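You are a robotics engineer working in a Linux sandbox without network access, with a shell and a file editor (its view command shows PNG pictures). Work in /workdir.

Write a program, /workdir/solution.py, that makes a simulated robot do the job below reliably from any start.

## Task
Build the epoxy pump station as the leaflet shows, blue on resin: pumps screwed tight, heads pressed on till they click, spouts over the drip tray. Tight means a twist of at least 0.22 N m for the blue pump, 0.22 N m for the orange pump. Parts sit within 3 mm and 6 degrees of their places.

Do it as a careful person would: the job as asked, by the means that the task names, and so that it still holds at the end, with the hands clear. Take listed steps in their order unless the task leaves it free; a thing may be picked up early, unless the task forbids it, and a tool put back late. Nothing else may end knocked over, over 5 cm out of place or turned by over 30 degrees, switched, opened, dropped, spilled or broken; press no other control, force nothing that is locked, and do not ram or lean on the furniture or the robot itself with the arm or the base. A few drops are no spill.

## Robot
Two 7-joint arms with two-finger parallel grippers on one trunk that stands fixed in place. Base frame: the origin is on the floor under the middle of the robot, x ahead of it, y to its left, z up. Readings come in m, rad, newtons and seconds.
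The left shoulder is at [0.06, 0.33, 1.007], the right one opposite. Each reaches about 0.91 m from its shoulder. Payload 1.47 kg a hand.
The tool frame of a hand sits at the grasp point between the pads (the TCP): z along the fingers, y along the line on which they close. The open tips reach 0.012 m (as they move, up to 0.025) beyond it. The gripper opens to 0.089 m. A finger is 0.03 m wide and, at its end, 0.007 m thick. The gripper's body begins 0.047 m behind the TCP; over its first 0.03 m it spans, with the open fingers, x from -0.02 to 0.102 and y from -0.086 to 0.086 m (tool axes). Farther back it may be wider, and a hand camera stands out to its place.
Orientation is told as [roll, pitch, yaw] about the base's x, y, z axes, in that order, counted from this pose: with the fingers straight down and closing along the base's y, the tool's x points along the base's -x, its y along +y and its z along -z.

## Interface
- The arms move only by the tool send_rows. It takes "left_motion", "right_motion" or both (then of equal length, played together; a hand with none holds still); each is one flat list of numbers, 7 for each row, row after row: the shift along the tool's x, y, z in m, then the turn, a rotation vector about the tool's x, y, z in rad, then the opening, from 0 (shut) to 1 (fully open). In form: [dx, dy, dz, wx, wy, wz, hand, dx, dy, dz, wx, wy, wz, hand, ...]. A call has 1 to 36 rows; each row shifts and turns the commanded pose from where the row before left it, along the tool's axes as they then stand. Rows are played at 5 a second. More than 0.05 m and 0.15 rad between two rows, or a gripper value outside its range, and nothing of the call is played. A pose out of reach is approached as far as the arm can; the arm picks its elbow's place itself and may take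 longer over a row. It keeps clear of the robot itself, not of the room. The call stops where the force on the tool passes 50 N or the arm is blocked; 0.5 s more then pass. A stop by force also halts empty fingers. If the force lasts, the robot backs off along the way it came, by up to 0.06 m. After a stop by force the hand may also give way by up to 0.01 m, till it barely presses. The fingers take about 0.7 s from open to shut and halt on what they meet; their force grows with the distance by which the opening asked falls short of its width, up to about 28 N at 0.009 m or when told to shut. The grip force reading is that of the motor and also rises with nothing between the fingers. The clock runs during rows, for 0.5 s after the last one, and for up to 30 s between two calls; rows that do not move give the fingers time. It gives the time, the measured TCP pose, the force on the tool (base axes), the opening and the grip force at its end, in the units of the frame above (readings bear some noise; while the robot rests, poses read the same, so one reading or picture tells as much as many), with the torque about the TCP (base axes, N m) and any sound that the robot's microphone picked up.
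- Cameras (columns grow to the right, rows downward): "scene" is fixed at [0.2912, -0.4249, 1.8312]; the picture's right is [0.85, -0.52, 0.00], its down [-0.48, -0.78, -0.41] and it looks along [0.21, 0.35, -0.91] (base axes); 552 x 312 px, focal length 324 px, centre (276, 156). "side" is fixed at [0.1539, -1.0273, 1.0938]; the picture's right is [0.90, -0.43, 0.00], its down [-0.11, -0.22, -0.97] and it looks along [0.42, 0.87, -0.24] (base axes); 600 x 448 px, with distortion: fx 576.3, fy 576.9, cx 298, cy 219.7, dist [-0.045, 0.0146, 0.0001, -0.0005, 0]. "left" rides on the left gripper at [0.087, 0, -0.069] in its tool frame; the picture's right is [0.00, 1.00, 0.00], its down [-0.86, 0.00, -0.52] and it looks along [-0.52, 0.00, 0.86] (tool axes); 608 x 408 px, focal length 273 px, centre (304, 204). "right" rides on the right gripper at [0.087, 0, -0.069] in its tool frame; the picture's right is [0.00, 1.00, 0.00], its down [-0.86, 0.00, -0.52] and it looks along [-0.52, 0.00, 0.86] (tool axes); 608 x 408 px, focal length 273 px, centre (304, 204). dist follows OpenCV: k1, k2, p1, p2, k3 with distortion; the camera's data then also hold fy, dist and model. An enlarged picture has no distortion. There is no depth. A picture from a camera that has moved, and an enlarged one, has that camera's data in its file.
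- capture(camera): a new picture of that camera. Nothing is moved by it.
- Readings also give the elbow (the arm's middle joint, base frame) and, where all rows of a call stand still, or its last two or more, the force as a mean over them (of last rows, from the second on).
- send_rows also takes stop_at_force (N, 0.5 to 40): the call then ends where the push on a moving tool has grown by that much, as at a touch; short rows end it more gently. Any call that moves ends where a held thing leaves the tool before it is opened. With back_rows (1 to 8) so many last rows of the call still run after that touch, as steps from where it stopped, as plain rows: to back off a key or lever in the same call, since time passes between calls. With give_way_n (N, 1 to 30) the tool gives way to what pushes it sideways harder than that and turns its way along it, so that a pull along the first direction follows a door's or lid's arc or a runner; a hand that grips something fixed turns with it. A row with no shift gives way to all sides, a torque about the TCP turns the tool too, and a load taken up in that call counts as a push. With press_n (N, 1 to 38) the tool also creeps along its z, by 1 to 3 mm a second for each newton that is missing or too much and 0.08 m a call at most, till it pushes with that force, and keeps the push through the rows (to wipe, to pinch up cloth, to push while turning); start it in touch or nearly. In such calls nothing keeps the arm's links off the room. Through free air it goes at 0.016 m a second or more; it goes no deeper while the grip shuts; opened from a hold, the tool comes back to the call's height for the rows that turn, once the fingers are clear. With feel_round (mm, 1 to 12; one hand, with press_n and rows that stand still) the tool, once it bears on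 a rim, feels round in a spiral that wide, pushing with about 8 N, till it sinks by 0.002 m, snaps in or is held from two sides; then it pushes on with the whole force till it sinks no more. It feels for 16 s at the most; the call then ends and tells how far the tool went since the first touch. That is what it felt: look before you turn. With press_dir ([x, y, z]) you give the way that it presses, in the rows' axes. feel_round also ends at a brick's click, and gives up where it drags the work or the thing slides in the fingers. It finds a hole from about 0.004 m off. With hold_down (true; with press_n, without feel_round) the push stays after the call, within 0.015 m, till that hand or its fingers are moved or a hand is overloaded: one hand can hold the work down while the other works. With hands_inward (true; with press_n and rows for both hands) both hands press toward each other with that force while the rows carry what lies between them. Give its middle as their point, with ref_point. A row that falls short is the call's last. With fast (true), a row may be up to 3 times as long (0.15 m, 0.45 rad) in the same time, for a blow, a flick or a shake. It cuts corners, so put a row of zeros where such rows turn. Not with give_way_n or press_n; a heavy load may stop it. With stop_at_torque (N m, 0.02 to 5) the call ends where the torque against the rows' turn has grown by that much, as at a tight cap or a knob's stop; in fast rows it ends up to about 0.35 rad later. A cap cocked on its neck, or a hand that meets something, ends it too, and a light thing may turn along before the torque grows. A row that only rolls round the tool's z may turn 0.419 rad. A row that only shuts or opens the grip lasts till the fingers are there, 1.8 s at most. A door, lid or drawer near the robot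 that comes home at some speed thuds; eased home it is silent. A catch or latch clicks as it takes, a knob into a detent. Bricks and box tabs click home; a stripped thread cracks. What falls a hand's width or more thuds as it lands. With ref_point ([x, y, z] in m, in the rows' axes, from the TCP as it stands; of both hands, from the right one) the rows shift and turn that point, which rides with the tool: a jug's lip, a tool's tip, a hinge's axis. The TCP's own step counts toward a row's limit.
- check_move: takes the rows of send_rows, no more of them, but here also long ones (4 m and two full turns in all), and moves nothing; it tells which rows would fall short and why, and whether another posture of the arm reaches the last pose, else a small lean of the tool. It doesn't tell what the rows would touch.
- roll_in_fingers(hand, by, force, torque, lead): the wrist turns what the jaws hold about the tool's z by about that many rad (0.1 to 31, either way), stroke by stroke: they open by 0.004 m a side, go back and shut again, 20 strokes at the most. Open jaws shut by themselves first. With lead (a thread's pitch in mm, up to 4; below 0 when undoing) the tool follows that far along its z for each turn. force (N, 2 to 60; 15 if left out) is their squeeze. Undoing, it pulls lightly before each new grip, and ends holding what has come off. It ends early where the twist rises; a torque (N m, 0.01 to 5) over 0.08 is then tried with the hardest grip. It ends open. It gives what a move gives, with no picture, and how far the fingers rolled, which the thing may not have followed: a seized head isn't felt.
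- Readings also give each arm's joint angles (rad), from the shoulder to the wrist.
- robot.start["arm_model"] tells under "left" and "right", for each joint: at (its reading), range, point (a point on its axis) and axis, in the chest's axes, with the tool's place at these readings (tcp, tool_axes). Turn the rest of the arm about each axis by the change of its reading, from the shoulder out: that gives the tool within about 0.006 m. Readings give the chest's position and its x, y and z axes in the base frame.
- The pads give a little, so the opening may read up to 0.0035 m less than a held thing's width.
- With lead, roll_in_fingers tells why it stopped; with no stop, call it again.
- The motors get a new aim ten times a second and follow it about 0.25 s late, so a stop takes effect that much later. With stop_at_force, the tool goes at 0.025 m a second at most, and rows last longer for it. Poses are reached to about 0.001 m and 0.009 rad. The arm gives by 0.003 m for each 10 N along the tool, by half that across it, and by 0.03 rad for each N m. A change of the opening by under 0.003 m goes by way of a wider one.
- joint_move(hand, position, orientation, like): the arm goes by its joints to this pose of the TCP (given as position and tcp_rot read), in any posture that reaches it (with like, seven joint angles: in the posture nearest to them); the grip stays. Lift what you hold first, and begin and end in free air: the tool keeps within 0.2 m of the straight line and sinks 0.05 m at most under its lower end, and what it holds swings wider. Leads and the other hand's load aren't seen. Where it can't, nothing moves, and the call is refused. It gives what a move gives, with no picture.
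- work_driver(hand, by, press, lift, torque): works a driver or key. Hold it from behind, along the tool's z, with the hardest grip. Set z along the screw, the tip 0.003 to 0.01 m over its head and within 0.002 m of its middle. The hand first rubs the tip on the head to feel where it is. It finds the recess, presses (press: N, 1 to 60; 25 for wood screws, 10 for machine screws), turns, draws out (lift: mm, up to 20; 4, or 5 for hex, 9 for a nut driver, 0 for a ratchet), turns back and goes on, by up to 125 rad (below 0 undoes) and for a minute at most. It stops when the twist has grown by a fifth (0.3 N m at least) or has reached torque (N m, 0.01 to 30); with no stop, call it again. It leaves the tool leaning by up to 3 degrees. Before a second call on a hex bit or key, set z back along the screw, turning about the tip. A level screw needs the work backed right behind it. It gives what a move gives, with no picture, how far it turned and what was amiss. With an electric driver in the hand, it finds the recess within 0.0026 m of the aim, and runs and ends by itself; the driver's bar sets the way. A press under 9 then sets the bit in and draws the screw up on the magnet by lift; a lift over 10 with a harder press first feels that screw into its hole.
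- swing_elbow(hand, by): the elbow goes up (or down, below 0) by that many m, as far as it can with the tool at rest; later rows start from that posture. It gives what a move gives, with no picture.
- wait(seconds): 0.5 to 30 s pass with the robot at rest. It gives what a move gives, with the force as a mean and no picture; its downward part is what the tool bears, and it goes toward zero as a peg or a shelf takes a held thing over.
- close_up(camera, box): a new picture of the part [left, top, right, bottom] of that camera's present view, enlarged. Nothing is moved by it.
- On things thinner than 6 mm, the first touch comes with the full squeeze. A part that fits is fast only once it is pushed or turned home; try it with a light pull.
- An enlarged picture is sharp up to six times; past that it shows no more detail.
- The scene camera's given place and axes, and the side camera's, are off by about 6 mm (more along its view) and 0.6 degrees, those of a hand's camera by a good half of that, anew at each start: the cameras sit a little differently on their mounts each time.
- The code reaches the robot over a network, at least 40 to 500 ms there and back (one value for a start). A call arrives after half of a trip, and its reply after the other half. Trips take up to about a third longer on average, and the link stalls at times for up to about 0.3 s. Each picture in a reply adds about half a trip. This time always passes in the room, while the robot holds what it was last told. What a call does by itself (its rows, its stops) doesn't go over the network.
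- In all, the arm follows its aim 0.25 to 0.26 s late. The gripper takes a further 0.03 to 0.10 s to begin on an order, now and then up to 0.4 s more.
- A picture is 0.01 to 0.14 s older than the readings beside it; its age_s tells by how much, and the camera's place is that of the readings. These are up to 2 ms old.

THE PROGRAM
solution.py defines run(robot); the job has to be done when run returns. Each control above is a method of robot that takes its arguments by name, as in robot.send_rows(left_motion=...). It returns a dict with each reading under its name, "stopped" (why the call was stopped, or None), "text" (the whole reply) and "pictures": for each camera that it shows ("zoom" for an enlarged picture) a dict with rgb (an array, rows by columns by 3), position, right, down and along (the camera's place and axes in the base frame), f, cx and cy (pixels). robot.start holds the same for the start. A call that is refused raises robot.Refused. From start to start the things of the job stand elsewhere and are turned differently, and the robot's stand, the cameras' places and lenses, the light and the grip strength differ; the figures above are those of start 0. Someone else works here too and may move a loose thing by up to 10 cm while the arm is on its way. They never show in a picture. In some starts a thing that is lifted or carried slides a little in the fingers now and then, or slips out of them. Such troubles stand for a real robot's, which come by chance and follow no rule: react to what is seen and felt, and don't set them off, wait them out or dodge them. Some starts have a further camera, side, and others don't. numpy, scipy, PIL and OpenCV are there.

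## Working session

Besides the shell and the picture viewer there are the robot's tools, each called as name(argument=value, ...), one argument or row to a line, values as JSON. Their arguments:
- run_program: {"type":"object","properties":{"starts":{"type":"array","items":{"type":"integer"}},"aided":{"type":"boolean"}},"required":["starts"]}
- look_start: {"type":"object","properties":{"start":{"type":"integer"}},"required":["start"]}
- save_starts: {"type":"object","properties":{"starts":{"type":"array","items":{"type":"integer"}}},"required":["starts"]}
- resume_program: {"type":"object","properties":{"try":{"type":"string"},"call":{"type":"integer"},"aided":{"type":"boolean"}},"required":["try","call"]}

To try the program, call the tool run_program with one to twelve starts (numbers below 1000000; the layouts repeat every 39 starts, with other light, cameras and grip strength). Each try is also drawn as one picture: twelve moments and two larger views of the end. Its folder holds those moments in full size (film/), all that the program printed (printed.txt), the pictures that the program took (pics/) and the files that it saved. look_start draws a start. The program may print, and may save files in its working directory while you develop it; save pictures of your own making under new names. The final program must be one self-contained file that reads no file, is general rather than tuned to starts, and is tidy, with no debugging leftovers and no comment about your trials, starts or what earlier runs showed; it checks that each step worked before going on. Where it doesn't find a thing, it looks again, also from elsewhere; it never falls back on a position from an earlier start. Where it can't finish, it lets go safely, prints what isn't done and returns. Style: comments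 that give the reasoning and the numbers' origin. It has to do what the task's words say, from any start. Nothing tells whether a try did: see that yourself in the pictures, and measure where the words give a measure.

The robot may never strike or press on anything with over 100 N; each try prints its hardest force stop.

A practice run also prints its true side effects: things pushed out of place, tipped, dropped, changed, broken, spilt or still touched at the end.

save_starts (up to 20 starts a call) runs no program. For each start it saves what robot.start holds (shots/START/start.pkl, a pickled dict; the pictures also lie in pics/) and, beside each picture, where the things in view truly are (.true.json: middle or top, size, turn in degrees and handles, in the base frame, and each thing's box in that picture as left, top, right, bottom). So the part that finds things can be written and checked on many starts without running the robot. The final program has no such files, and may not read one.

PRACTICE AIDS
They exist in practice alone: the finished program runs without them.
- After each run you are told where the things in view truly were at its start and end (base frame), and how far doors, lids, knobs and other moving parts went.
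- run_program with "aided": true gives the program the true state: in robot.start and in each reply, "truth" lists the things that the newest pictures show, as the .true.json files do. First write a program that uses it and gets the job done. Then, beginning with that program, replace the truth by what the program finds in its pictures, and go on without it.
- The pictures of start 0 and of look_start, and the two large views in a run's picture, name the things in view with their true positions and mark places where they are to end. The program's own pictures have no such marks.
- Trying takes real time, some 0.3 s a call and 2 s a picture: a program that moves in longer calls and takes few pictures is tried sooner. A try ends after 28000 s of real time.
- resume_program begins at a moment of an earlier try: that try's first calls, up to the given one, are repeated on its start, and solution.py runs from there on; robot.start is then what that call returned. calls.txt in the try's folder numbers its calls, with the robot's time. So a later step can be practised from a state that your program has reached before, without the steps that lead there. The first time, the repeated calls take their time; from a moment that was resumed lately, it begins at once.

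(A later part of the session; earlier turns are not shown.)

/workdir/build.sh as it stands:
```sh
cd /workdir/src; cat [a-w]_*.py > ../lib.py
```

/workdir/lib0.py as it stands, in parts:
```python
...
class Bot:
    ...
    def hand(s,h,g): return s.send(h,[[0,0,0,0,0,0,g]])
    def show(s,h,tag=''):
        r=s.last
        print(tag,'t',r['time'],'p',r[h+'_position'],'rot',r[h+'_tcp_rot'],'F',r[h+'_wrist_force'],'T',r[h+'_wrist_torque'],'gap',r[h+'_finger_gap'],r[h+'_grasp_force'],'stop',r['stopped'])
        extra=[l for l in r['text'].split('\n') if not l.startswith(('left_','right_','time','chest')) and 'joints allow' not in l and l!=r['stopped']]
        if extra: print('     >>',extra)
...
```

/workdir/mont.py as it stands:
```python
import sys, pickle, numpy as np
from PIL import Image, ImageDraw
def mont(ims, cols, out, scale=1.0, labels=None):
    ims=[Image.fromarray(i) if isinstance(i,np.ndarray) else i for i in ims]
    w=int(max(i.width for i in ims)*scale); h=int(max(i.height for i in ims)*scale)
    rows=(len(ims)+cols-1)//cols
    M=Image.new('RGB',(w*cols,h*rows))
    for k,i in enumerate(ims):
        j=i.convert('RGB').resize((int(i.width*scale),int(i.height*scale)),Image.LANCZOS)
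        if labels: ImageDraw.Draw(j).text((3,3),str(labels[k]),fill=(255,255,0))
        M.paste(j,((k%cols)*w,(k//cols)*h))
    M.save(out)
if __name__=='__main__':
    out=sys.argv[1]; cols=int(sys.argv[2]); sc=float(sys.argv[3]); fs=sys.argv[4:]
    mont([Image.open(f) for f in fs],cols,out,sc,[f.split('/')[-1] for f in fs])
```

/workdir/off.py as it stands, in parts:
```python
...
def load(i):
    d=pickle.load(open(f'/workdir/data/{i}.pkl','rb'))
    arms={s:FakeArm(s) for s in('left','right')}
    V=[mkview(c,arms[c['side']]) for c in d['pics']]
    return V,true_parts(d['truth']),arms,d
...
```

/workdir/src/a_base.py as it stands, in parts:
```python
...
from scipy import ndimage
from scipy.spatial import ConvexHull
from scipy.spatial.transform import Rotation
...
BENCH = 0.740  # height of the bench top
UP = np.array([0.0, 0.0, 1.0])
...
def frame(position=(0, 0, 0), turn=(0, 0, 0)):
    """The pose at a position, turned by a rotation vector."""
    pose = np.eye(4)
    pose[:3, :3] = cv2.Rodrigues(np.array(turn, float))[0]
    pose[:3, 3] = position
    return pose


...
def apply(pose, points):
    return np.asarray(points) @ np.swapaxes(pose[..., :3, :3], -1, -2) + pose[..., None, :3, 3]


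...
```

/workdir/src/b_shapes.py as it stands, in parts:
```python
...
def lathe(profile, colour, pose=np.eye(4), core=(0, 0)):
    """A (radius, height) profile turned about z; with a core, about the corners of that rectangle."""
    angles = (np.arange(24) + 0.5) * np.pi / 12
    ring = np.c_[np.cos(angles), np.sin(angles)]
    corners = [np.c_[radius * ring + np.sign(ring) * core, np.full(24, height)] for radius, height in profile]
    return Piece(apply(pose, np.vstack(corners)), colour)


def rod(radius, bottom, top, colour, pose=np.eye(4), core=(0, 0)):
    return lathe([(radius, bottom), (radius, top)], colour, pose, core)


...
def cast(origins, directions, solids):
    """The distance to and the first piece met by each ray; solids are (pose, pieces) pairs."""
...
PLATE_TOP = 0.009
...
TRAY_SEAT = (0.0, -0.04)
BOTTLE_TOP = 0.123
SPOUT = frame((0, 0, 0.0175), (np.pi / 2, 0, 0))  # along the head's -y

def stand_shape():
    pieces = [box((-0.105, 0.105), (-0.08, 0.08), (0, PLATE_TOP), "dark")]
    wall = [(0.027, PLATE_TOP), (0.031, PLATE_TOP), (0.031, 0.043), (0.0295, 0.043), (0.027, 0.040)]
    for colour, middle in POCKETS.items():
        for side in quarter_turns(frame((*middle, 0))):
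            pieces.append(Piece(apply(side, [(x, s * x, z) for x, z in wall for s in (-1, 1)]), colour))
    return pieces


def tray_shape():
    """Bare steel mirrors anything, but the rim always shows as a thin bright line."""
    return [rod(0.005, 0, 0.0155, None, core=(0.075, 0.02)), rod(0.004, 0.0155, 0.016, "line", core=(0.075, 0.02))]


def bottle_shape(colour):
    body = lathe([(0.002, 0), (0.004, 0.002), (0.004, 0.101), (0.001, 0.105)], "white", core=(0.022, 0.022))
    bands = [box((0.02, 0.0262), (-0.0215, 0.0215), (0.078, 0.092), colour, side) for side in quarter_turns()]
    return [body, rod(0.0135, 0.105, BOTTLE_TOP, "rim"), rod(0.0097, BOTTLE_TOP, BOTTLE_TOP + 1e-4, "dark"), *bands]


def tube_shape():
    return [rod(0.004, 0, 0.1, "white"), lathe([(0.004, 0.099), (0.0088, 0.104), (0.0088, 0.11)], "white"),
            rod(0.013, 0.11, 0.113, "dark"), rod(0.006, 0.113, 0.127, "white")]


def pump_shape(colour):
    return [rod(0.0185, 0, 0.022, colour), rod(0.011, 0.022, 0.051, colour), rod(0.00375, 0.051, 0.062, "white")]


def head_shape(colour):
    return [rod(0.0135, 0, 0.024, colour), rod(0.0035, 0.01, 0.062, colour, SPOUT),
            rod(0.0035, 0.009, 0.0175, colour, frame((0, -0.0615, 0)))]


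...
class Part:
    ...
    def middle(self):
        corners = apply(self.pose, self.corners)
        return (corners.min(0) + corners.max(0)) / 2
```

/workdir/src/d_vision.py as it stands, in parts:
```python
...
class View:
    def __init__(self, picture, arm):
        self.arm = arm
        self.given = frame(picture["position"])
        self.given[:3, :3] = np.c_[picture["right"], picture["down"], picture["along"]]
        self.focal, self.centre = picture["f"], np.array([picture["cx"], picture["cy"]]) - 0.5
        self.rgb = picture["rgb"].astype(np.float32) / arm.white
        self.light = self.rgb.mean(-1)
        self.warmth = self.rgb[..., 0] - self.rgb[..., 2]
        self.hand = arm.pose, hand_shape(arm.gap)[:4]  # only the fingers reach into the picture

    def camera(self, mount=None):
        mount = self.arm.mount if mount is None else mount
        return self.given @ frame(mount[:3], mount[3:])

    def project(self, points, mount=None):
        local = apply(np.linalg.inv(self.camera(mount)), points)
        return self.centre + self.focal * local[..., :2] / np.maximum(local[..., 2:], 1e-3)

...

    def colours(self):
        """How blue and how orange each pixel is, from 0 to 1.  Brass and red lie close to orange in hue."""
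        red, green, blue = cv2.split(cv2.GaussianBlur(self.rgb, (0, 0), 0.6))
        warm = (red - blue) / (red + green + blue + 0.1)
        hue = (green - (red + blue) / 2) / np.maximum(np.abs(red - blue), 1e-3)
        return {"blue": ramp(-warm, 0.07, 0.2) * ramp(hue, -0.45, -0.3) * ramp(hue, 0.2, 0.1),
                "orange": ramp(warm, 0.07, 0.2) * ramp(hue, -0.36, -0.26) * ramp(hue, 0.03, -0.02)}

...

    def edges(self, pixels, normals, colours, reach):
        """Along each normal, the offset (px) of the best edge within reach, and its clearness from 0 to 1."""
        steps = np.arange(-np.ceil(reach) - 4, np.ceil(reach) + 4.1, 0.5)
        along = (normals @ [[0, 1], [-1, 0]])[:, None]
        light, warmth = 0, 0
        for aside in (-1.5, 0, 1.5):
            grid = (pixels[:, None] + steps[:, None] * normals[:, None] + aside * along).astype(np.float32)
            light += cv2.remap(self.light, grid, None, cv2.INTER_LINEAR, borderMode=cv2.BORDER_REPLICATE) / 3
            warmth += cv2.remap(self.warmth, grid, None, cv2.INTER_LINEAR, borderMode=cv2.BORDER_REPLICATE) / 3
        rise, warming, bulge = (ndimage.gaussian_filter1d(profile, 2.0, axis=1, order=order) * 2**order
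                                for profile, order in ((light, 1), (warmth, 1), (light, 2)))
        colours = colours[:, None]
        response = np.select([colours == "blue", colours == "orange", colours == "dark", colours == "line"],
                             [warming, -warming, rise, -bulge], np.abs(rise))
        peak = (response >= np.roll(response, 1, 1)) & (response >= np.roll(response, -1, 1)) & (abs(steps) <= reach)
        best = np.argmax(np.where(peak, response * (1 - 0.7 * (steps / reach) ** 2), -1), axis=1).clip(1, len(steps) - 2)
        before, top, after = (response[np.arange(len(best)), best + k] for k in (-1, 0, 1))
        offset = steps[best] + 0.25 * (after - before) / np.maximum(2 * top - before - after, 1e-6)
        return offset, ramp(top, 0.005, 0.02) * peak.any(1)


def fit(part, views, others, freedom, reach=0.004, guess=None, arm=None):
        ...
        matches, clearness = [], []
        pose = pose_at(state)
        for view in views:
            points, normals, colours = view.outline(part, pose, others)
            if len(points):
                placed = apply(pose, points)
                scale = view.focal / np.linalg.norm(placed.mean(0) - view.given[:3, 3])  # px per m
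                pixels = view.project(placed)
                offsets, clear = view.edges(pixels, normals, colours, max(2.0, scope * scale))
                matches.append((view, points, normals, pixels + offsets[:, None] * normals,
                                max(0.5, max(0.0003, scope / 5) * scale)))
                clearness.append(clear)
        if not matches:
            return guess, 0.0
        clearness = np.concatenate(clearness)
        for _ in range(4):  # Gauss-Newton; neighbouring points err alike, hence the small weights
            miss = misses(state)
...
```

View /workdir/tmp/m.png

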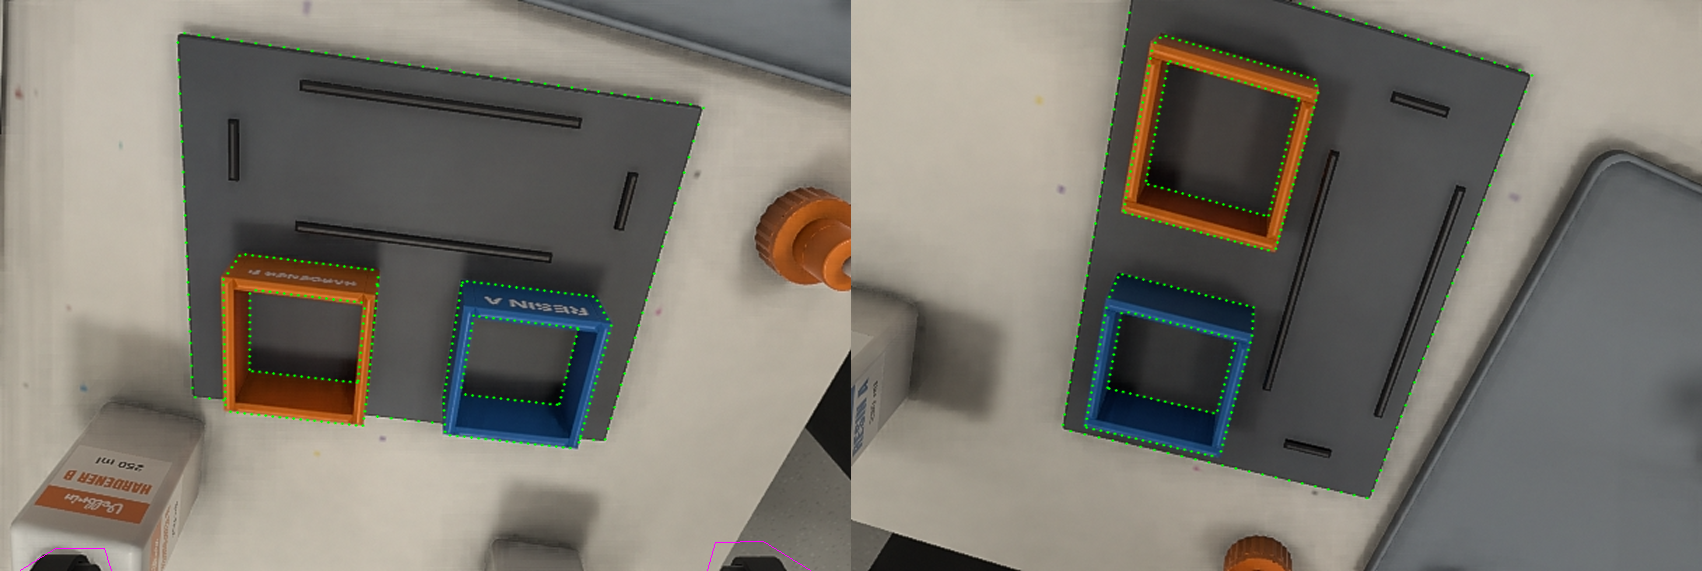

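```bash
cd /workdir; free -m | head -2; export OMP_NUM_THREADS=1; python3 tmp/t2.py stand tray head;  python3 mont.py tmp/m.png 1 0.8 tmp/fit_tray.png tmp/fit_bottle.png tmp/fit_tube.png tmp/fit_head.png
```

```text
               total        used        free      shared  buff/cache   available
Mem:            3987         357        3027          13         820        3629
stand {'px': 104.92, 'py': 79.87, 'pz': 9.07, 'out': 31.42, 'top': 43.04, 'ch': 0.59, 'u': 50.09, 'v': 34.99, 'in': 26.79} q [0.8  0.87]
   err std [0.62 0.5  0.3 ] max [1.23 1.01 0.46] rel to stand [0.68 0.57]
tray {'h': 15.99, 'r': 2.4, 'a': 78.8, 'b': 24.1} q [0.4  0.53]
   err std [0.55 0.5  0.26] max [1.42 0.93 0.59] rel to stand [0.6  0.55]
head {'r': 13.3, 'h': 23.28, 'sr': 3.14, 'L': 61.58, 'sz': 17.62, 'tr': 3.04, 't0': 8.18, 'ty': 61.95} q [0.63 0.79]
   err std [0.87 0.6  0.41] max [2.23 1.36 0.84] rel to stand [0.93 0.65]
```

View /workdir/tmp/m.png

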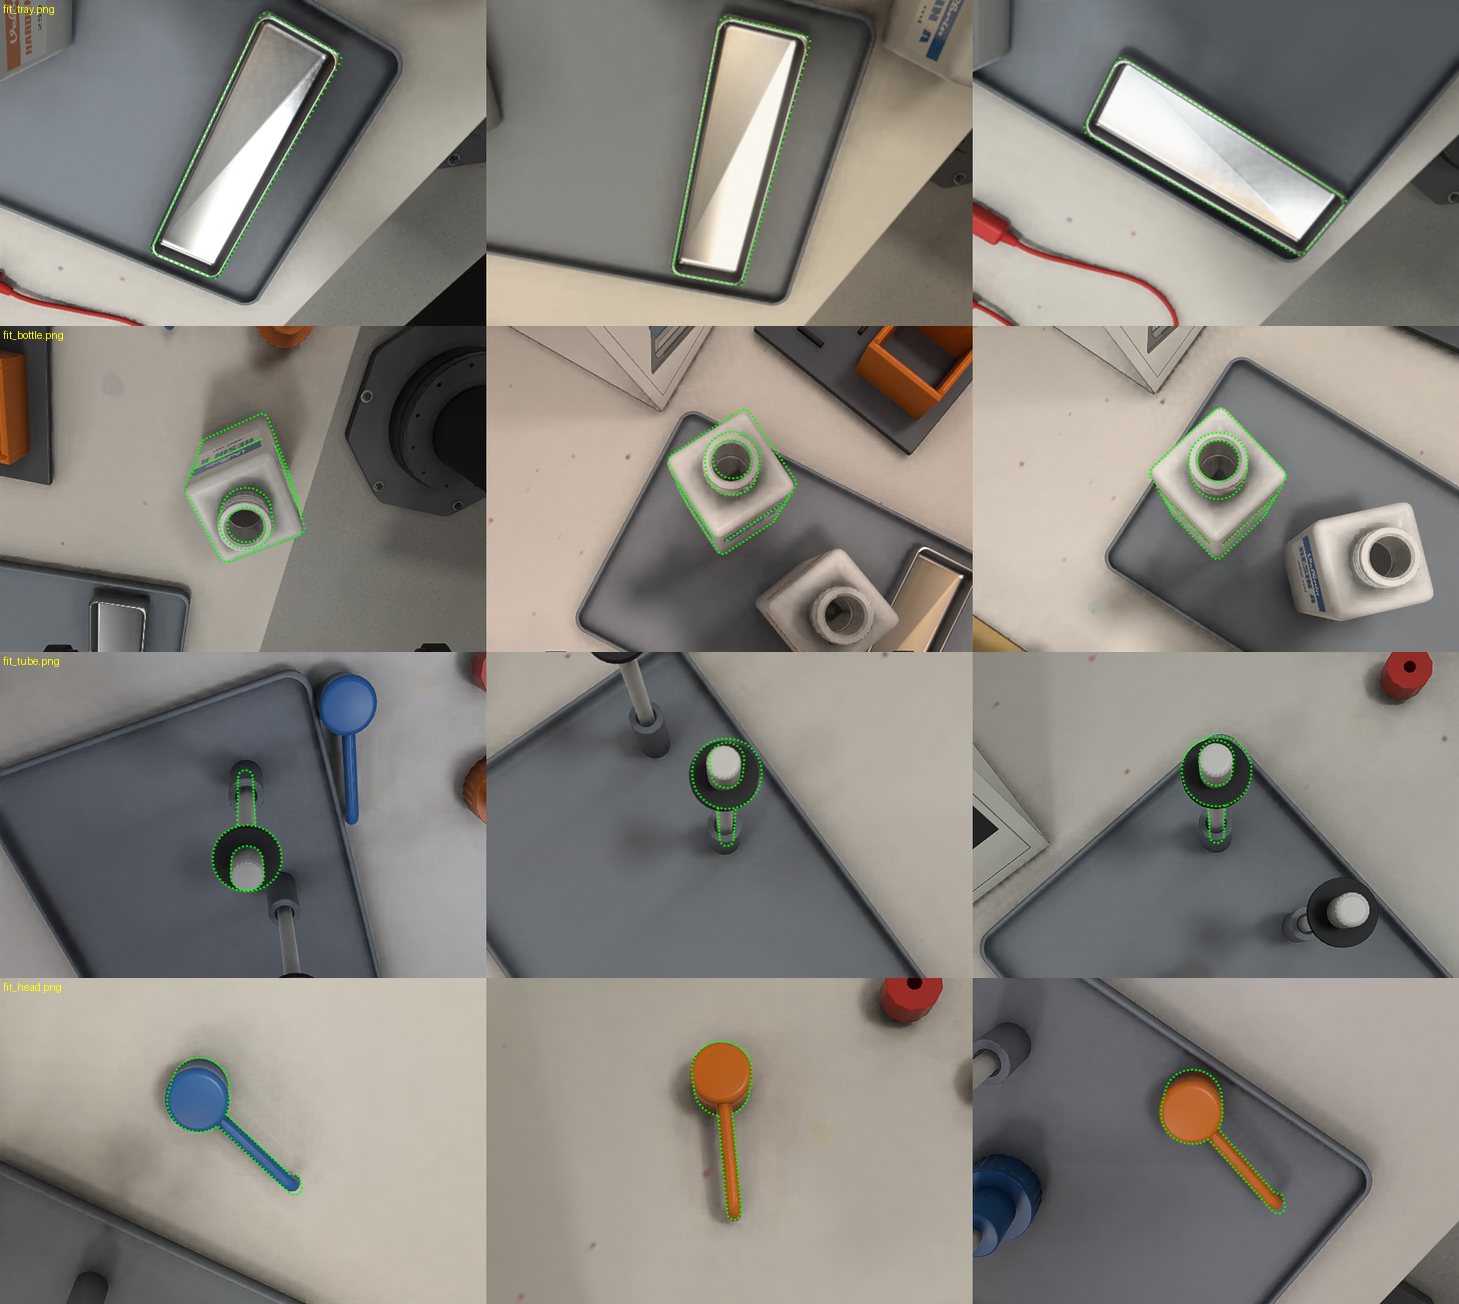

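```bash
cd /workdir/src; python3 - <<'EOF'
import re
s=open('b_shapes.py').read()
s=s.replace("wall = [(0.027, PLATE_TOP), (0.031, PLATE_TOP), (0.031, 0.043), (0.0295, 0.043), (0.027, 0.040)]",
 "wall = [(0.0268, PLATE_TOP), (0.0314, PLATE_TOP), (0.0314, 0.042), (0.0304, 0.043), (0.0274, 0.043), (0.0268, 0.039)]")
s=s.replace('rod(0.004, 0.0155, 0.016, "line", core=(0.075, 0.02))','rod(0.004, 0.0155, 0.016, "line", core=(0.0749, 0.02))')
s=s.replace('lathe([(0.002, 0), (0.004, 0.002), (0.004, 0.101), (0.001, 0.105)], "white", core=(0.022, 0.022))','lathe([(0.0027, 0), (0.0047, 0.002), (0.0047, 0.1014), (0.0017, 0.1054)], "white", core=(0.0213, 0.0213))')
s=s.replace('(-0.0215, 0.0215), (0.078, 0.092)','(-0.0211, 0.0211), (0.0771, 0.0918)').replace('BOTTLE_TOP = 0.123','BOTTLE_TOP = 0.1225').replace('rod(0.0097, BOTTLE_TOP','rod(0.0095, BOTTLE_TOP')
s=s.replace('rod(0.013, 0.11, 0.113, "dark"), rod(0.006, 0.113, 0.127, "white")','rod(0.013, 0.1102, 0.1133, "dark"), rod(0.006, 0.1133, 0.1264, "white")')
s=s.replace('[rod(0.0185, 0, 0.022, colour), rod(0.011, 0.022, 0.051, colour), rod(0.00375, 0.051, 0.062, "white")]','[rod(0.0185, 0, 0.0205, colour), rod(0.0107, 0.0205, 0.05, colour), rod(0.0036, 0.05, 0.061, "white")]')
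s=s.replace('[rod(0.0135, 0, 0.024, colour), rod(0.0035, 0.01, 0.062, colour, SPOUT),\n            rod(0.0035, 0.009, 0.0175, colour, frame((0, -0.0615, 0)))]','[rod(0.0133, 0, 0.0233, colour), rod(0.0031, 0.01, 0.0616, colour, SPOUT),\n            rod(0.003, 0.0082, 0.0176, colour, frame((0, -0.062, 0)))]').replace('(0, 0, 0.0175), (np.pi','(0, 0, 0.0176), (np.pi')
open('b_shapes.py','w').write(s)
s=open('d_vision.py').read()
s=s.replace('''        self.rgb = picture["rgb"].astype(np.float32) / arm.white
        self.light = self.rgb.mean(-1)
        self.warmth = self.rgb[..., 0] - self.rgb[..., 2]
''','''        self.rgb = picture["rgb"]
        balanced = self.rgb / arm.white
        self.light = balanced.mean(-1)
        self.warmth = balanced[..., 0] - balanced[..., 2]
''').replace("cv2.GaussianBlur(self.rgb, (0, 0), 0.6)","cv2.GaussianBlur(self.rgb / self.arm.white, (0, 0), 0.6)")
s=s.replace('''    def colours(self):''','''    def clear_of_fingers(self):
        clear = np.ones(self.light.shape, np.float32)
        for piece in self.hand[1]:
            pixels = self.project(apply(self.hand[0], piece.corners)).clip(-4000, 4000)
            cv2.fillConvexPoly(clear, cv2.convexHull(pixels.astype(np.int32)), 0)
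        return cv2.erode(clear, np.ones((9, 9)), borderValue=0)

    def homography(self, height):
        """From a point (x, y) of the level plane at this height to its pixel."""
        lens = np.array([[self.focal, 0, self.centre[0]], [0, self.focal, self.centre[1]], [0, 0, 1]])
        return lens @ np.linalg.inv(self.camera())[:3] @ [[1, 0, 0], [0, 1, 0], [0, 0, height], [0, 0, 1]]

    def colours(self):''')
s=s.replace('''    def edges(self, pixels, normals, colours, reach):
        """Along each normal, the offset (px) of the best edge within reach, and its clearness from 0 to 1."""
        steps = np.arange(-np.ceil(reach) - 4, np.ceil(reach) + 4.1, 0.5)''','''    def edges(self, pixels, normals, colours, reach, scale):
        """Along each normal, the offset (px) of the best edge within reach, and its clearness from 0 to 1."""
        reach = max(2.0, reach * scale)
        step_blur, line_blur = 2 * max(1.0, 0.0003 * scale), 2 * max(1.0, 0.0007 * scale)  # in half pixels
        steps = np.arange(-np.ceil(reach + 2 * line_blur), np.ceil(reach + 2 * line_blur) + 0.1, 0.5)''')
s=s.replace('''        rise, warming, bulge = (ndimage.gaussian_filter1d(profile, 2.0, axis=1, order=order) * 2**order
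                                for profile, order in ((light, 1), (warmth, 1), (light, 2)))''','''        rise, warming, bulge = (ndimage.gaussian_filter1d(profile, blur, axis=1, order=order) * blur**order
                                for profile, blur, order in
                                ((light, step_blur, 1), (warmth, step_blur, 1), (light, line_blur, 2)))''')
s=s.replace("view.edges(pixels, normals, colours, max(2.0, scope * scale))","view.edges(pixels, normals, colours, scope, scale)")
open('d_vision.py','w').write(s)
EOF
cat > e_search.py <<'EOF'


# ---------------------------------------------------------------------------
# Searching: the views are laid over each other on level planes, where only what truly lies
# at that height adds up, and compared with each shape's look from above.
# ---------------------------------------------------------------------------

CELL = 0.002
LEVEL = 0.006  # spacing of the planes: half of it shifts a slanting view by under one cell
WORK_AREA = np.array([[0.16, -0.74], [0.98, 0.70]])
BLUE, ORANGE, DARK, EDGE_COS, EDGE_SIN = range(5)


class Overhead:
    def __init__(self, views, area=WORK_AREA):
        self.views, self.corner = views, area[0]
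        self.shape = tuple(np.ceil((area[1] - area[0]) / CELL).astype(int))
        self.layers, self.sources = {}, []
        for view in views:
            colours = view.colours()
            light = view.light / np.percentile(view.light, 85)
            self.sources.append(cv2.merge([colours["blue"], colours["orange"], light.astype(np.float32),
                                           view.clear_of_fingers()]))

    def layer(self, level):
        """Blueness, orangeness, darkness and edge direction (as the double angle) over one plane."""
        if level not in self.layers:
            height = BENCH + level * LEVEL
            total, weights = np.zeros((5, *self.shape), np.float32), np.full(self.shape, 0.1, np.float32)
            x, y = (self.corner[k] + CELL * np.arange(self.shape[k], dtype=np.float32) for k in (0, 1))
            cells = np.array([[0, CELL, self.corner[0]], [CELL, 0, self.corner[1]], [0, 0, 1]])
            for view, source in zip(self.views, self.sources):
                blue, orange, light, seen = cv2.split(cv2.warpPerspective(
                    source, view.homography(height) @ cells, self.shape[::-1], flags=cv2.INTER_LINEAR | cv2.WARP_INVERSE_MAP))
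                eye = view.given[:3, 3] - UP * height
                slant = ((x[:, None] - eye[0]) ** 2 + (y - eye[1]) ** 2) / eye[2] ** 2
                weight = (seen / (1 + slant) ** 4).astype(np.float32)  # slanting views see less and err more
                along_x, along_y = (cv2.Sobel(np.log(light + 0.15), -1, 1 - k, k) / 8 for k in (1, 0))
                strength = along_x**2 + along_y**2 + 0.03**2
                total += weight * np.array([blue, orange, 1.5 * (1 - np.minimum(light, 1)),
                                            (along_x**2 - along_y**2) / strength, 2 * along_x * along_y / strength])
                weights += weight
            self.layers[level] = total / weights
        return self.layers[level]

    def matches(self, part, rest, yaws, count):
        """The best places for the part resting in one way, as (score, pose), the best first."""
        places, levels, channels, weights = pattern(part, rest)
        half = int(np.linalg.norm(places, axis=1).max() / CELL) + 2
        best, best_yaw = np.full(self.shape, -1, np.float32), np.zeros(self.shape)
        for yaw in yaws:
            turned = weights * np.exp(2j * yaw * (channels == EDGE_COS))
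            cells = np.round(places @ frame(turn=UP * yaw)[:2, :2].T / CELL).astype(int) + half
            score = 0
            for level, channel in set(zip(levels, channels)):
                chosen = (levels == level) & (channels == channel)
                kernel = np.zeros((2 * half + 1, 2 * half + 1), np.complex64)
                np.add.at(kernel, tuple(cells[chosen].T), turned[chosen])
                score += cv2.filter2D(self.layer(level)[channel], -1, kernel.real, borderType=cv2.BORDER_CONSTANT)
                if channel == EDGE_COS:
                    score += cv2.filter2D(self.layer(level)[EDGE_SIN], -1, kernel.imag, borderType=cv2.BORDER_CONSTANT)
            best_yaw[score > best] = yaw
            best = np.maximum(best, score)
        peaks = np.argwhere(best == ndimage.maximum_filter(best, 15))
        peaks = peaks[np.argsort(-best[tuple(peaks.T)])[:count]]
        return [(float(best[i, j]), frame((*(self.corner + CELL * np.array([i, j])), 0), UP * best_yaw[i, j]) @ rest)
                for i, j in peaks]


def from_above(pose, pieces, lower, shape, cell):
    """Heights of the top surface (minus infinity beside it) and the pieces there, over a grid."""
    grid = lower + cell * np.indices(shape).reshape(2, -1).T
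    distance, met = cast(np.c_[grid, np.full(len(grid), 2.0)], np.tile(-UP, (len(grid), 1)), [(pose, pieces)])
    return (2.0 - distance).reshape(shape), met.reshape(shape)


def pattern(part, rest):
    """The part's look from above, as weights on places, levels and channels; a perfect match scores about 1."""
    corners = apply(rest, part.corners)[:, :2]
    lower, cell = corners.min(0) - 0.0063, CELL / 2
    heights, met = from_above(rest, part.pieces, lower, ((corners.max(0) + 0.007 - lower) / cell).astype(int), cell)
    heights = np.maximum(heights, BENCH)
    colours = np.array([[piece.colour if piece else None for piece in row] for row in met])
    terms = []
    for colour, channel, sign in (("blue", BLUE, 1), ("orange", ORANGE, 1), ("dark", DARK, 1), ("white", DARK, -1)):
        inside = colours == colour
        # A large white face is no lighter than the bench, and a sliver isn't resolved.
        if ndimage.binary_erosion(inside).any() and not (colour == "white" and inside.sum() > 300):
            distance, nearest = ndimage.distance_transform_edt(~inside, return_indices=True)
            around = (distance > 1) & (distance < 5)
            terms.append((inside | around, np.maximum(heights, heights[tuple(nearest)]), channel,
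                          sign * (inside / inside.sum() - around / around.sum())))
    relief = heights - 0.01 * (colours == "dark") * (heights > BENCH + 0.1)  # the mouth is a hole
    brink = relief - ndimage.minimum_filter(relief, 3) > 0.004
    slope_x, slope_y = (ndimage.gaussian_filter(relief, 1.5, order) for order in ((1, 0), (0, 1)))
    terms.append((brink, heights, EDGE_COS, np.exp(2j * np.arctan2(slope_y, slope_x)) / brink.sum()))
    return (np.vstack([lower + cell * np.argwhere(mask) for mask, *_ in terms]),
            np.concatenate([np.round((tops[mask] - BENCH) / LEVEL).astype(int) for mask, tops, *_ in terms]),
            np.concatenate([np.full(mask.sum(), channel) for mask, _, channel, _ in terms]),
            np.concatenate([weights[mask] for mask, *_, weights in terms]) / len(terms))
EOF
cd ..; sh build.sh; cat > tmp/t3.py <<'EOF'
import sys; sys.path.insert(0,'/workdir')
from off import *
M=pickle.load(open('data/mounts.pkl','rb'))
YAWS=dict(stand=np.radians(np.arange(0,360,6)),tray=np.radians(np.arange(0,180,2.5)),bottle=np.radians(np.arange(0,90,6)),tube=[0],pump=[0],head=np.radians(np.arange(0,360,4)))
for i in map(int,sys.argv[1:]):
    V,P,arms,d=load(i); S=[v for v in V if v.tag[0]=='survey']; t0=time.time()
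    O=Overhead(S); s=f'{i}:'; done=set()
    for p in sorted(P,key=lambda p:p.kind!='stand'):
        key=(p.kind,p.colour if p.kind!='bottle' else '')
        if key in done: continue
        done.add(key)
        m=O.matches(p,frame((0,0,BENCH+0.002)),YAWS[p.kind],6)
        same=[q for q in P if q.kind==p.kind and (q.colour==p.colour or p.kind=='bottle')]
        tr=[(sc,min(np.linalg.norm((T-q.pose)[:2,3]) for q in same)) for sc,T in m]
        s+=f' {p.kind[:4]}{p.colour[:1]} '+','.join(f'{sc:.2f}({e*1000:.0f})' for sc,e in tr if e<0.012)+'/'+f'{max(sc for sc,e in tr if e>=0.012):.2f}'
        if p.kind=='stand':
            for a in arms.values(): a.mount=M[i,a.side][0]
            O=Overhead(S)
    print(s,round(time.time()-t0),flush=True)
EOF
export OMP_NUM_THREADS=1; (python3 tmp/t3.py 0 1 2 3 4 5 6 7 8 9 > tmp/o1 &  python3 tmp/t3.py 10 11 12 13 14 15 16 17 18 > tmp/o2; wait); cat tmp/o1 tmp/o2
```

```text
Still running in the background as job /tmp/bash_jobs.1000/e93af62fffc1 (pid 2835).
```

```bash
cd /workdir; cat tmp/o1 tmp/o2; top -bn1 | head -12; nproc
```

```text
0: stan 0.47(1)/0.17 tray 0.70(2)/0.51 bottb 0.75(1),0.69(4)/0.25 tube 0.70(2),0.60(2)/0.15 pumpb 0.44(2)/0.27 headb 0.73(2)/0.35 pumpo 0.40(2)/0.29 heado 0.66(1)/0.36 73
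1: stan 0.36(9)/0.14 tray 0.68(2)/0.46 bottb 0.77(1),0.70(0)/0.24 tube 0.64(1),0.57(1)/0.18 pumpb 0.48(1)/0.26 headb 0.63(1)/0.45 pumpo 0.42(1)/0.31 heado 0.63(2)/0.36 68
2: stan 0.46(3)/0.18 tray 0.72(2)/0.63 bottb 0.70(1),0.69(0)/0.28 tube 0.61(2),0.59(2)/0.19 pumpb 0.40(0)/0.34 headb 0.66(2)/0.34 pumpo 0.57(2)/0.24 heado 0.62(1)/0.35 67
3: stan 0.42(3)/0.16 tray 0.74(2)/0.47 bottb 0.75(0),0.73(1)/0.30 tube 0.71(1),0.66(1)/0.18 pumpb 0.62(1)/0.27 headb 0.59(1)/0.35 pumpo 0.43(0)/0.39 heado 0.68(1)/0.37 50
4: stan 0.35(2)/0.14 tray 0.84(2)/0.52 bottb 0.79(0),0.77(1)/0.28 tube 0.66(1),0.63(1)/0.18 pumpb 0.56(0)/0.26 headb 0.64(2)/0.33 pumpo 0.42(1)/0.36 heado 0.62(1)/0.32 54
5: stan 0.46(1)/0.17 tray 0.77(0)/0.56 bottb 0.81(1),0.77(0)/0.24 tube 0.68(1),0.55(1)/0.16 pumpb 0.47(1)/0.28 headb 0.64(2)/0.33 pumpo 0.47(1)/0.31 heado 0.61(1)/0.36 54
6: stan 0.34(4)/0.15 tray 0.75(0)/0.58 bottb 0.83(1),0.57(1)/0.26 tube 0.50(1),0.46(1)/0.19 pumpb 0.48(0)/0.30 headb 0.55(1)/0.33 pumpo 0.48(0)/0.32 heado 0.58(2)/0.35 56
7: stan 0.36(2)/0.15 tray 0.71(1)/0.50 bottb 0.75(1),0.70(1)/0.28 tube 0.68(0),0.65(1)/0.17 pumpb 0.65(2)/0.29 headb 0.68(2)/0.41 pumpo 0.49(1)/0.41 heado 0.64(1)/0.33 54
8: stan 0.29(1)/0.12 tray 0.73(0)/0.47 bottb 0.72(1),0.70(1)/0.23 tube 0.64(2),0.63(2)/0.20 pumpb 0.53(1)/0.29 headb 0.64(2)/0.45 pumpo 0.48(1)/0.33 heado 0.70(1)/0.33 50
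9: stan 0.45(5)/0.18 tray 0.82(2)/0.49 bottb 0.73(1),0.70(1)/0.28 tube 0.70(2),0.67(1)/0.17 pumpb 0.46(2)/0.27 headb 0.64(1)/0.39 pumpo 0.48(1)/0.30 heado 0.68(1)/0.34 50
10: stan 0.40(6)/0.16 tray 0.80(2)/0.47 bottb 0.86(0),0.68(1)/0.22 tube 0.65(1),0.59(1)/0.18 pumpb 0.53(0)/0.23 headb 0.68(1)/0.45 pumpo 0.40(2)/0.32 heado 0.71(2)/0.35 72
11: stan 0.42(4)/0.16 tray 0.78(2)/0.49 bottb 0.72(1),0.69(2)/0.25 tube 0.67(1),0.64(1)/0.18 pumpb 0.41(2)/0.23 headb 0.64(2)/0.43 pumpo 0.37(4)/0.26 heado 0.65(1)/0.32 71
12: stan 0.44(6)/0.16 tray 0.70(2)/0.49 bottb 0.73(1),0.71(0)/0.26 tube 0.68(2),0.58(2)/0.15 pumpb 0.58(1)/0.35 headb 0.61(0)/0.33 pumpo 0.57(0)/0.37 heado 0.63(2)/0.34 68
13: stan 0.45(4)/0.17 tray 0.75(2)/0.47 bottb 0.73(1),0.67(1)/0.26 tube 0.71(0),0.64(0)/0.21 pumpb 0.53(1)/0.31 headb 0.72(1)/0.43 pumpo 0.49(3)/0.34 heado 0.66(1)/0.35 50
14: stan 0.42(5)/0.15 tray 0.74(2)/0.61 bottb 0.82(1),0.66(1)/0.29 tube 0.59(2),0.55(2)/0.18 pumpb 0.56(1)/0.32 headb 0.61(2)/0.34 pumpo 0.55(1)/0.36 heado 0.65(0)/0.38 53
15: stan 0.44(4)/0.17 tray 0.62(1)/0.46 bottb 0.81(1),0.75(1)/0.27 tube 0.63(1),0.59(1)/0.15 pumpb 0.57(1)/0.24 headb 0.64(3)/0.34 pumpo 0.41(1)/0.35 heado 0.62(2)/0.36 54
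16: stan 0.46(2)/0.19 tray 0.78(1)/0.49 bottb 0.78(1),0.72(1)/0.31 tube 0.67(1),0.62(1)/0.16 pumpb 0.43(1)/0.27 headb 0.63(1)/0.36 pumpo 0.46(2)/0.28 heado 0.64(1)/0.39 57
17: stan 0.47(7)/0.18 tray 0.72(2)/0.52 bottb 0.75(1),0.72(1)/0.24 tube 0.69(1),0.61(1)/0.20 pumpb 0.47(0)/0.29 headb 0.70(2)/0.43 pumpo 0.47(1)/0.31 heado 0.62(2)/0.36 53
18: stan 0.47(3)/0.18 tray 0.65(2)/0.62 bottb 0.82(2),0.74(2)/0.29 tube 0.67(2),0.63(2)/0.16 pumpb 0.44(3)/0.25 headb 0.72(2)/0.41 pumpo 0.36(0)/0.29 heado 0.60(2)/0.35 50
top - 17:47:38 up  1:56,  0 users,  load average: 1.43, 1.87, 1.71
Tasks: 71 total, 1 running, 70 sleep, 0 d-sleep, 0 stopped, 0 zombie
%Cpu(s):  2.4 us,  0.0 sy,  0.0 ni, 97.6 id,  0.0 wa,  0.0 hi,  0.0 si,  0.0 st 
MiB Mem :   3987.3 total,   3352.7 free,    350.3 used,    503.4 buff/cache     
MiB Swap:      0.0 total,      0.0 free,      0.0 used.   3636.9 avail Mem 

  PID USER      PR  NI    VIRT    RES    SHR S  %CPU  %MEM     TIME+ COMMAND
  441 root      20   0   48096  31824   5044 S   4.9   0.8   2:13.89 python3.13
    1 root      10 -10   67660  13008   9772 S   0.0   0.3   0:33.28 process_a+
    2 root      20   0       0      0      0 S   0.0   0.0   0:00.00 kthreadd
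    3 root      20   0       0      0      0 S   0.0   0.0   0:00.00 pool_work+
    4 root       0 -20       0      0      0 I   0.0   0.0   0:00.00 kworker/R+
2
```

```bash
cd /workdir/src; python3 - <<'EOF'
s=open('e_search.py').read()
s=s.replace('''                chosen = (levels == level) & (channels == channel)
''','''                chosen = (levels == level) & (channels == channel)
                if np.abs(weights[chosen]).sum() < 0.02:
                    continue
''')
s+='''

def stereo_points(middle, neighbours):
    """Points in space on the edges and print that three views from nearby places all show."""
    size = middle.light.shape[::-1]

    def mean(image):
        return cv2.blur(image, (7, 7))

    def texture(view):
        image = np.log(view.light + 0.15)
        return cv2.GaussianBlur(image, (0, 0), 0.8) - cv2.GaussianBlur(image, (0, 0), 3)

    own, sources = texture(middle), [cv2.merge([texture(view), view.clear_of_fingers()]) for view in neighbours]
    own_power = mean(own**2)
    eye = middle.camera()[2, 3]
    heights = eye - 1 / np.linspace(1 / (eye - BENCH + 0.02), 1 / (eye - BENCH - 0.29), 130)  # about a pixel apart
    likeness = np.zeros((len(heights), *own.shape), np.float32)
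    for alike, height in zip(likeness, heights):
        back = np.linalg.inv(middle.homography(height))
        for view, source in zip(neighbours, sources):
            other, seen = cv2.split(cv2.warpPerspective(source, view.homography(height) @ back, size,
                                                        flags=cv2.INTER_LINEAR | cv2.WARP_INVERSE_MAP))
            alike += seen * mean(own * other) / (own_power + mean(other**2) + 2e-5)  # 0.5 where the two are equal
    best, top = likeness.argmax(0), likeness.max(0)
    likeness[np.abs(np.arange(len(heights), dtype=np.int16)[:, None, None] - best.astype(np.int16)) <= 3] = 0
    sure = (top > 0.72) & (top > likeness.max(0) + 0.08) & (middle.clear_of_fingers() > 0)
    sure &= own**2 > 0.5 * own_power  # on the edge itself, not merely near it
    rows, columns = np.nonzero(sure)
    camera = middle.camera()
    rays = np.c_[(np.c_[columns, rows] - middle.centre) / middle.focal, np.ones(len(rows))] @ camera[:3, :3].T
    points = camera[:3, 3] + rays * ((heights[best[sure]] - eye) / rays[:, 2])[:, None]
    company = cKDTree(points).query_ball_point(points, 0.012, return_length=True)
    return points[company >= 14]  # false matches lie alone
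'''
open('e_search.py','w').write(s)
s=open('a_base.py').read().replace('import ConvexHull','import ConvexHull, cKDTree')
open('a_base.py','w').write(s)
EOF
cd ..; sh build.sh; cat > tmp/t4.py <<'EOF'
import sys; sys.path.insert(0,'/workdir')
from off import *
M=pickle.load(open('data/mounts.pkl','rb'))
ims=[]
for i in map(int,sys.argv[1:]):
    V,P,arms,d=load(i); S=[v for v in V if v.tag[0]=='survey']; t0=time.time()
    for a in arms.values(): a.mount=M[i,a.side][0]
    pts=np.vstack([stereo_points(S[k+1],[S[k],S[k+2]]) for k in range(0,18,3)])
    print(len(pts),time.time()-t0)
    O=Overhead(S); H=np.full(O.shape,-1.0); ij=np.round((pts[:,:2]-O.corner)/CELL).astype(int); ok=(ij>=0).all(1)&(ij<O.shape).all(1)
    np.maximum.at(H,tuple(ij[ok].T),pts[ok,2]-BENCH); H=ndimage.maximum_filter(H,2)
    im=cv2.applyColorMap((np.sqrt(H.clip(0,.3)/.3)*255).astype(np.uint8),cv2.COLORMAP_TURBO)[...,::-1].copy()
    bg=(255-O.layer(0)[DARK]/1.5*255).clip(0,255).astype(np.uint8)
    im[H<0.006]=bg[H<0.006][:,None]
    ims.append(im[::-1,::-1])
mont(ims,2,'tmp/m.png',1.1)
EOF
python3 tmp/t4.py 0 6 11 2
```

```text
145357 16.388835906982422
171983 16.641154050827026
172103 16.48665452003479
191960 14.157406330108643
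```

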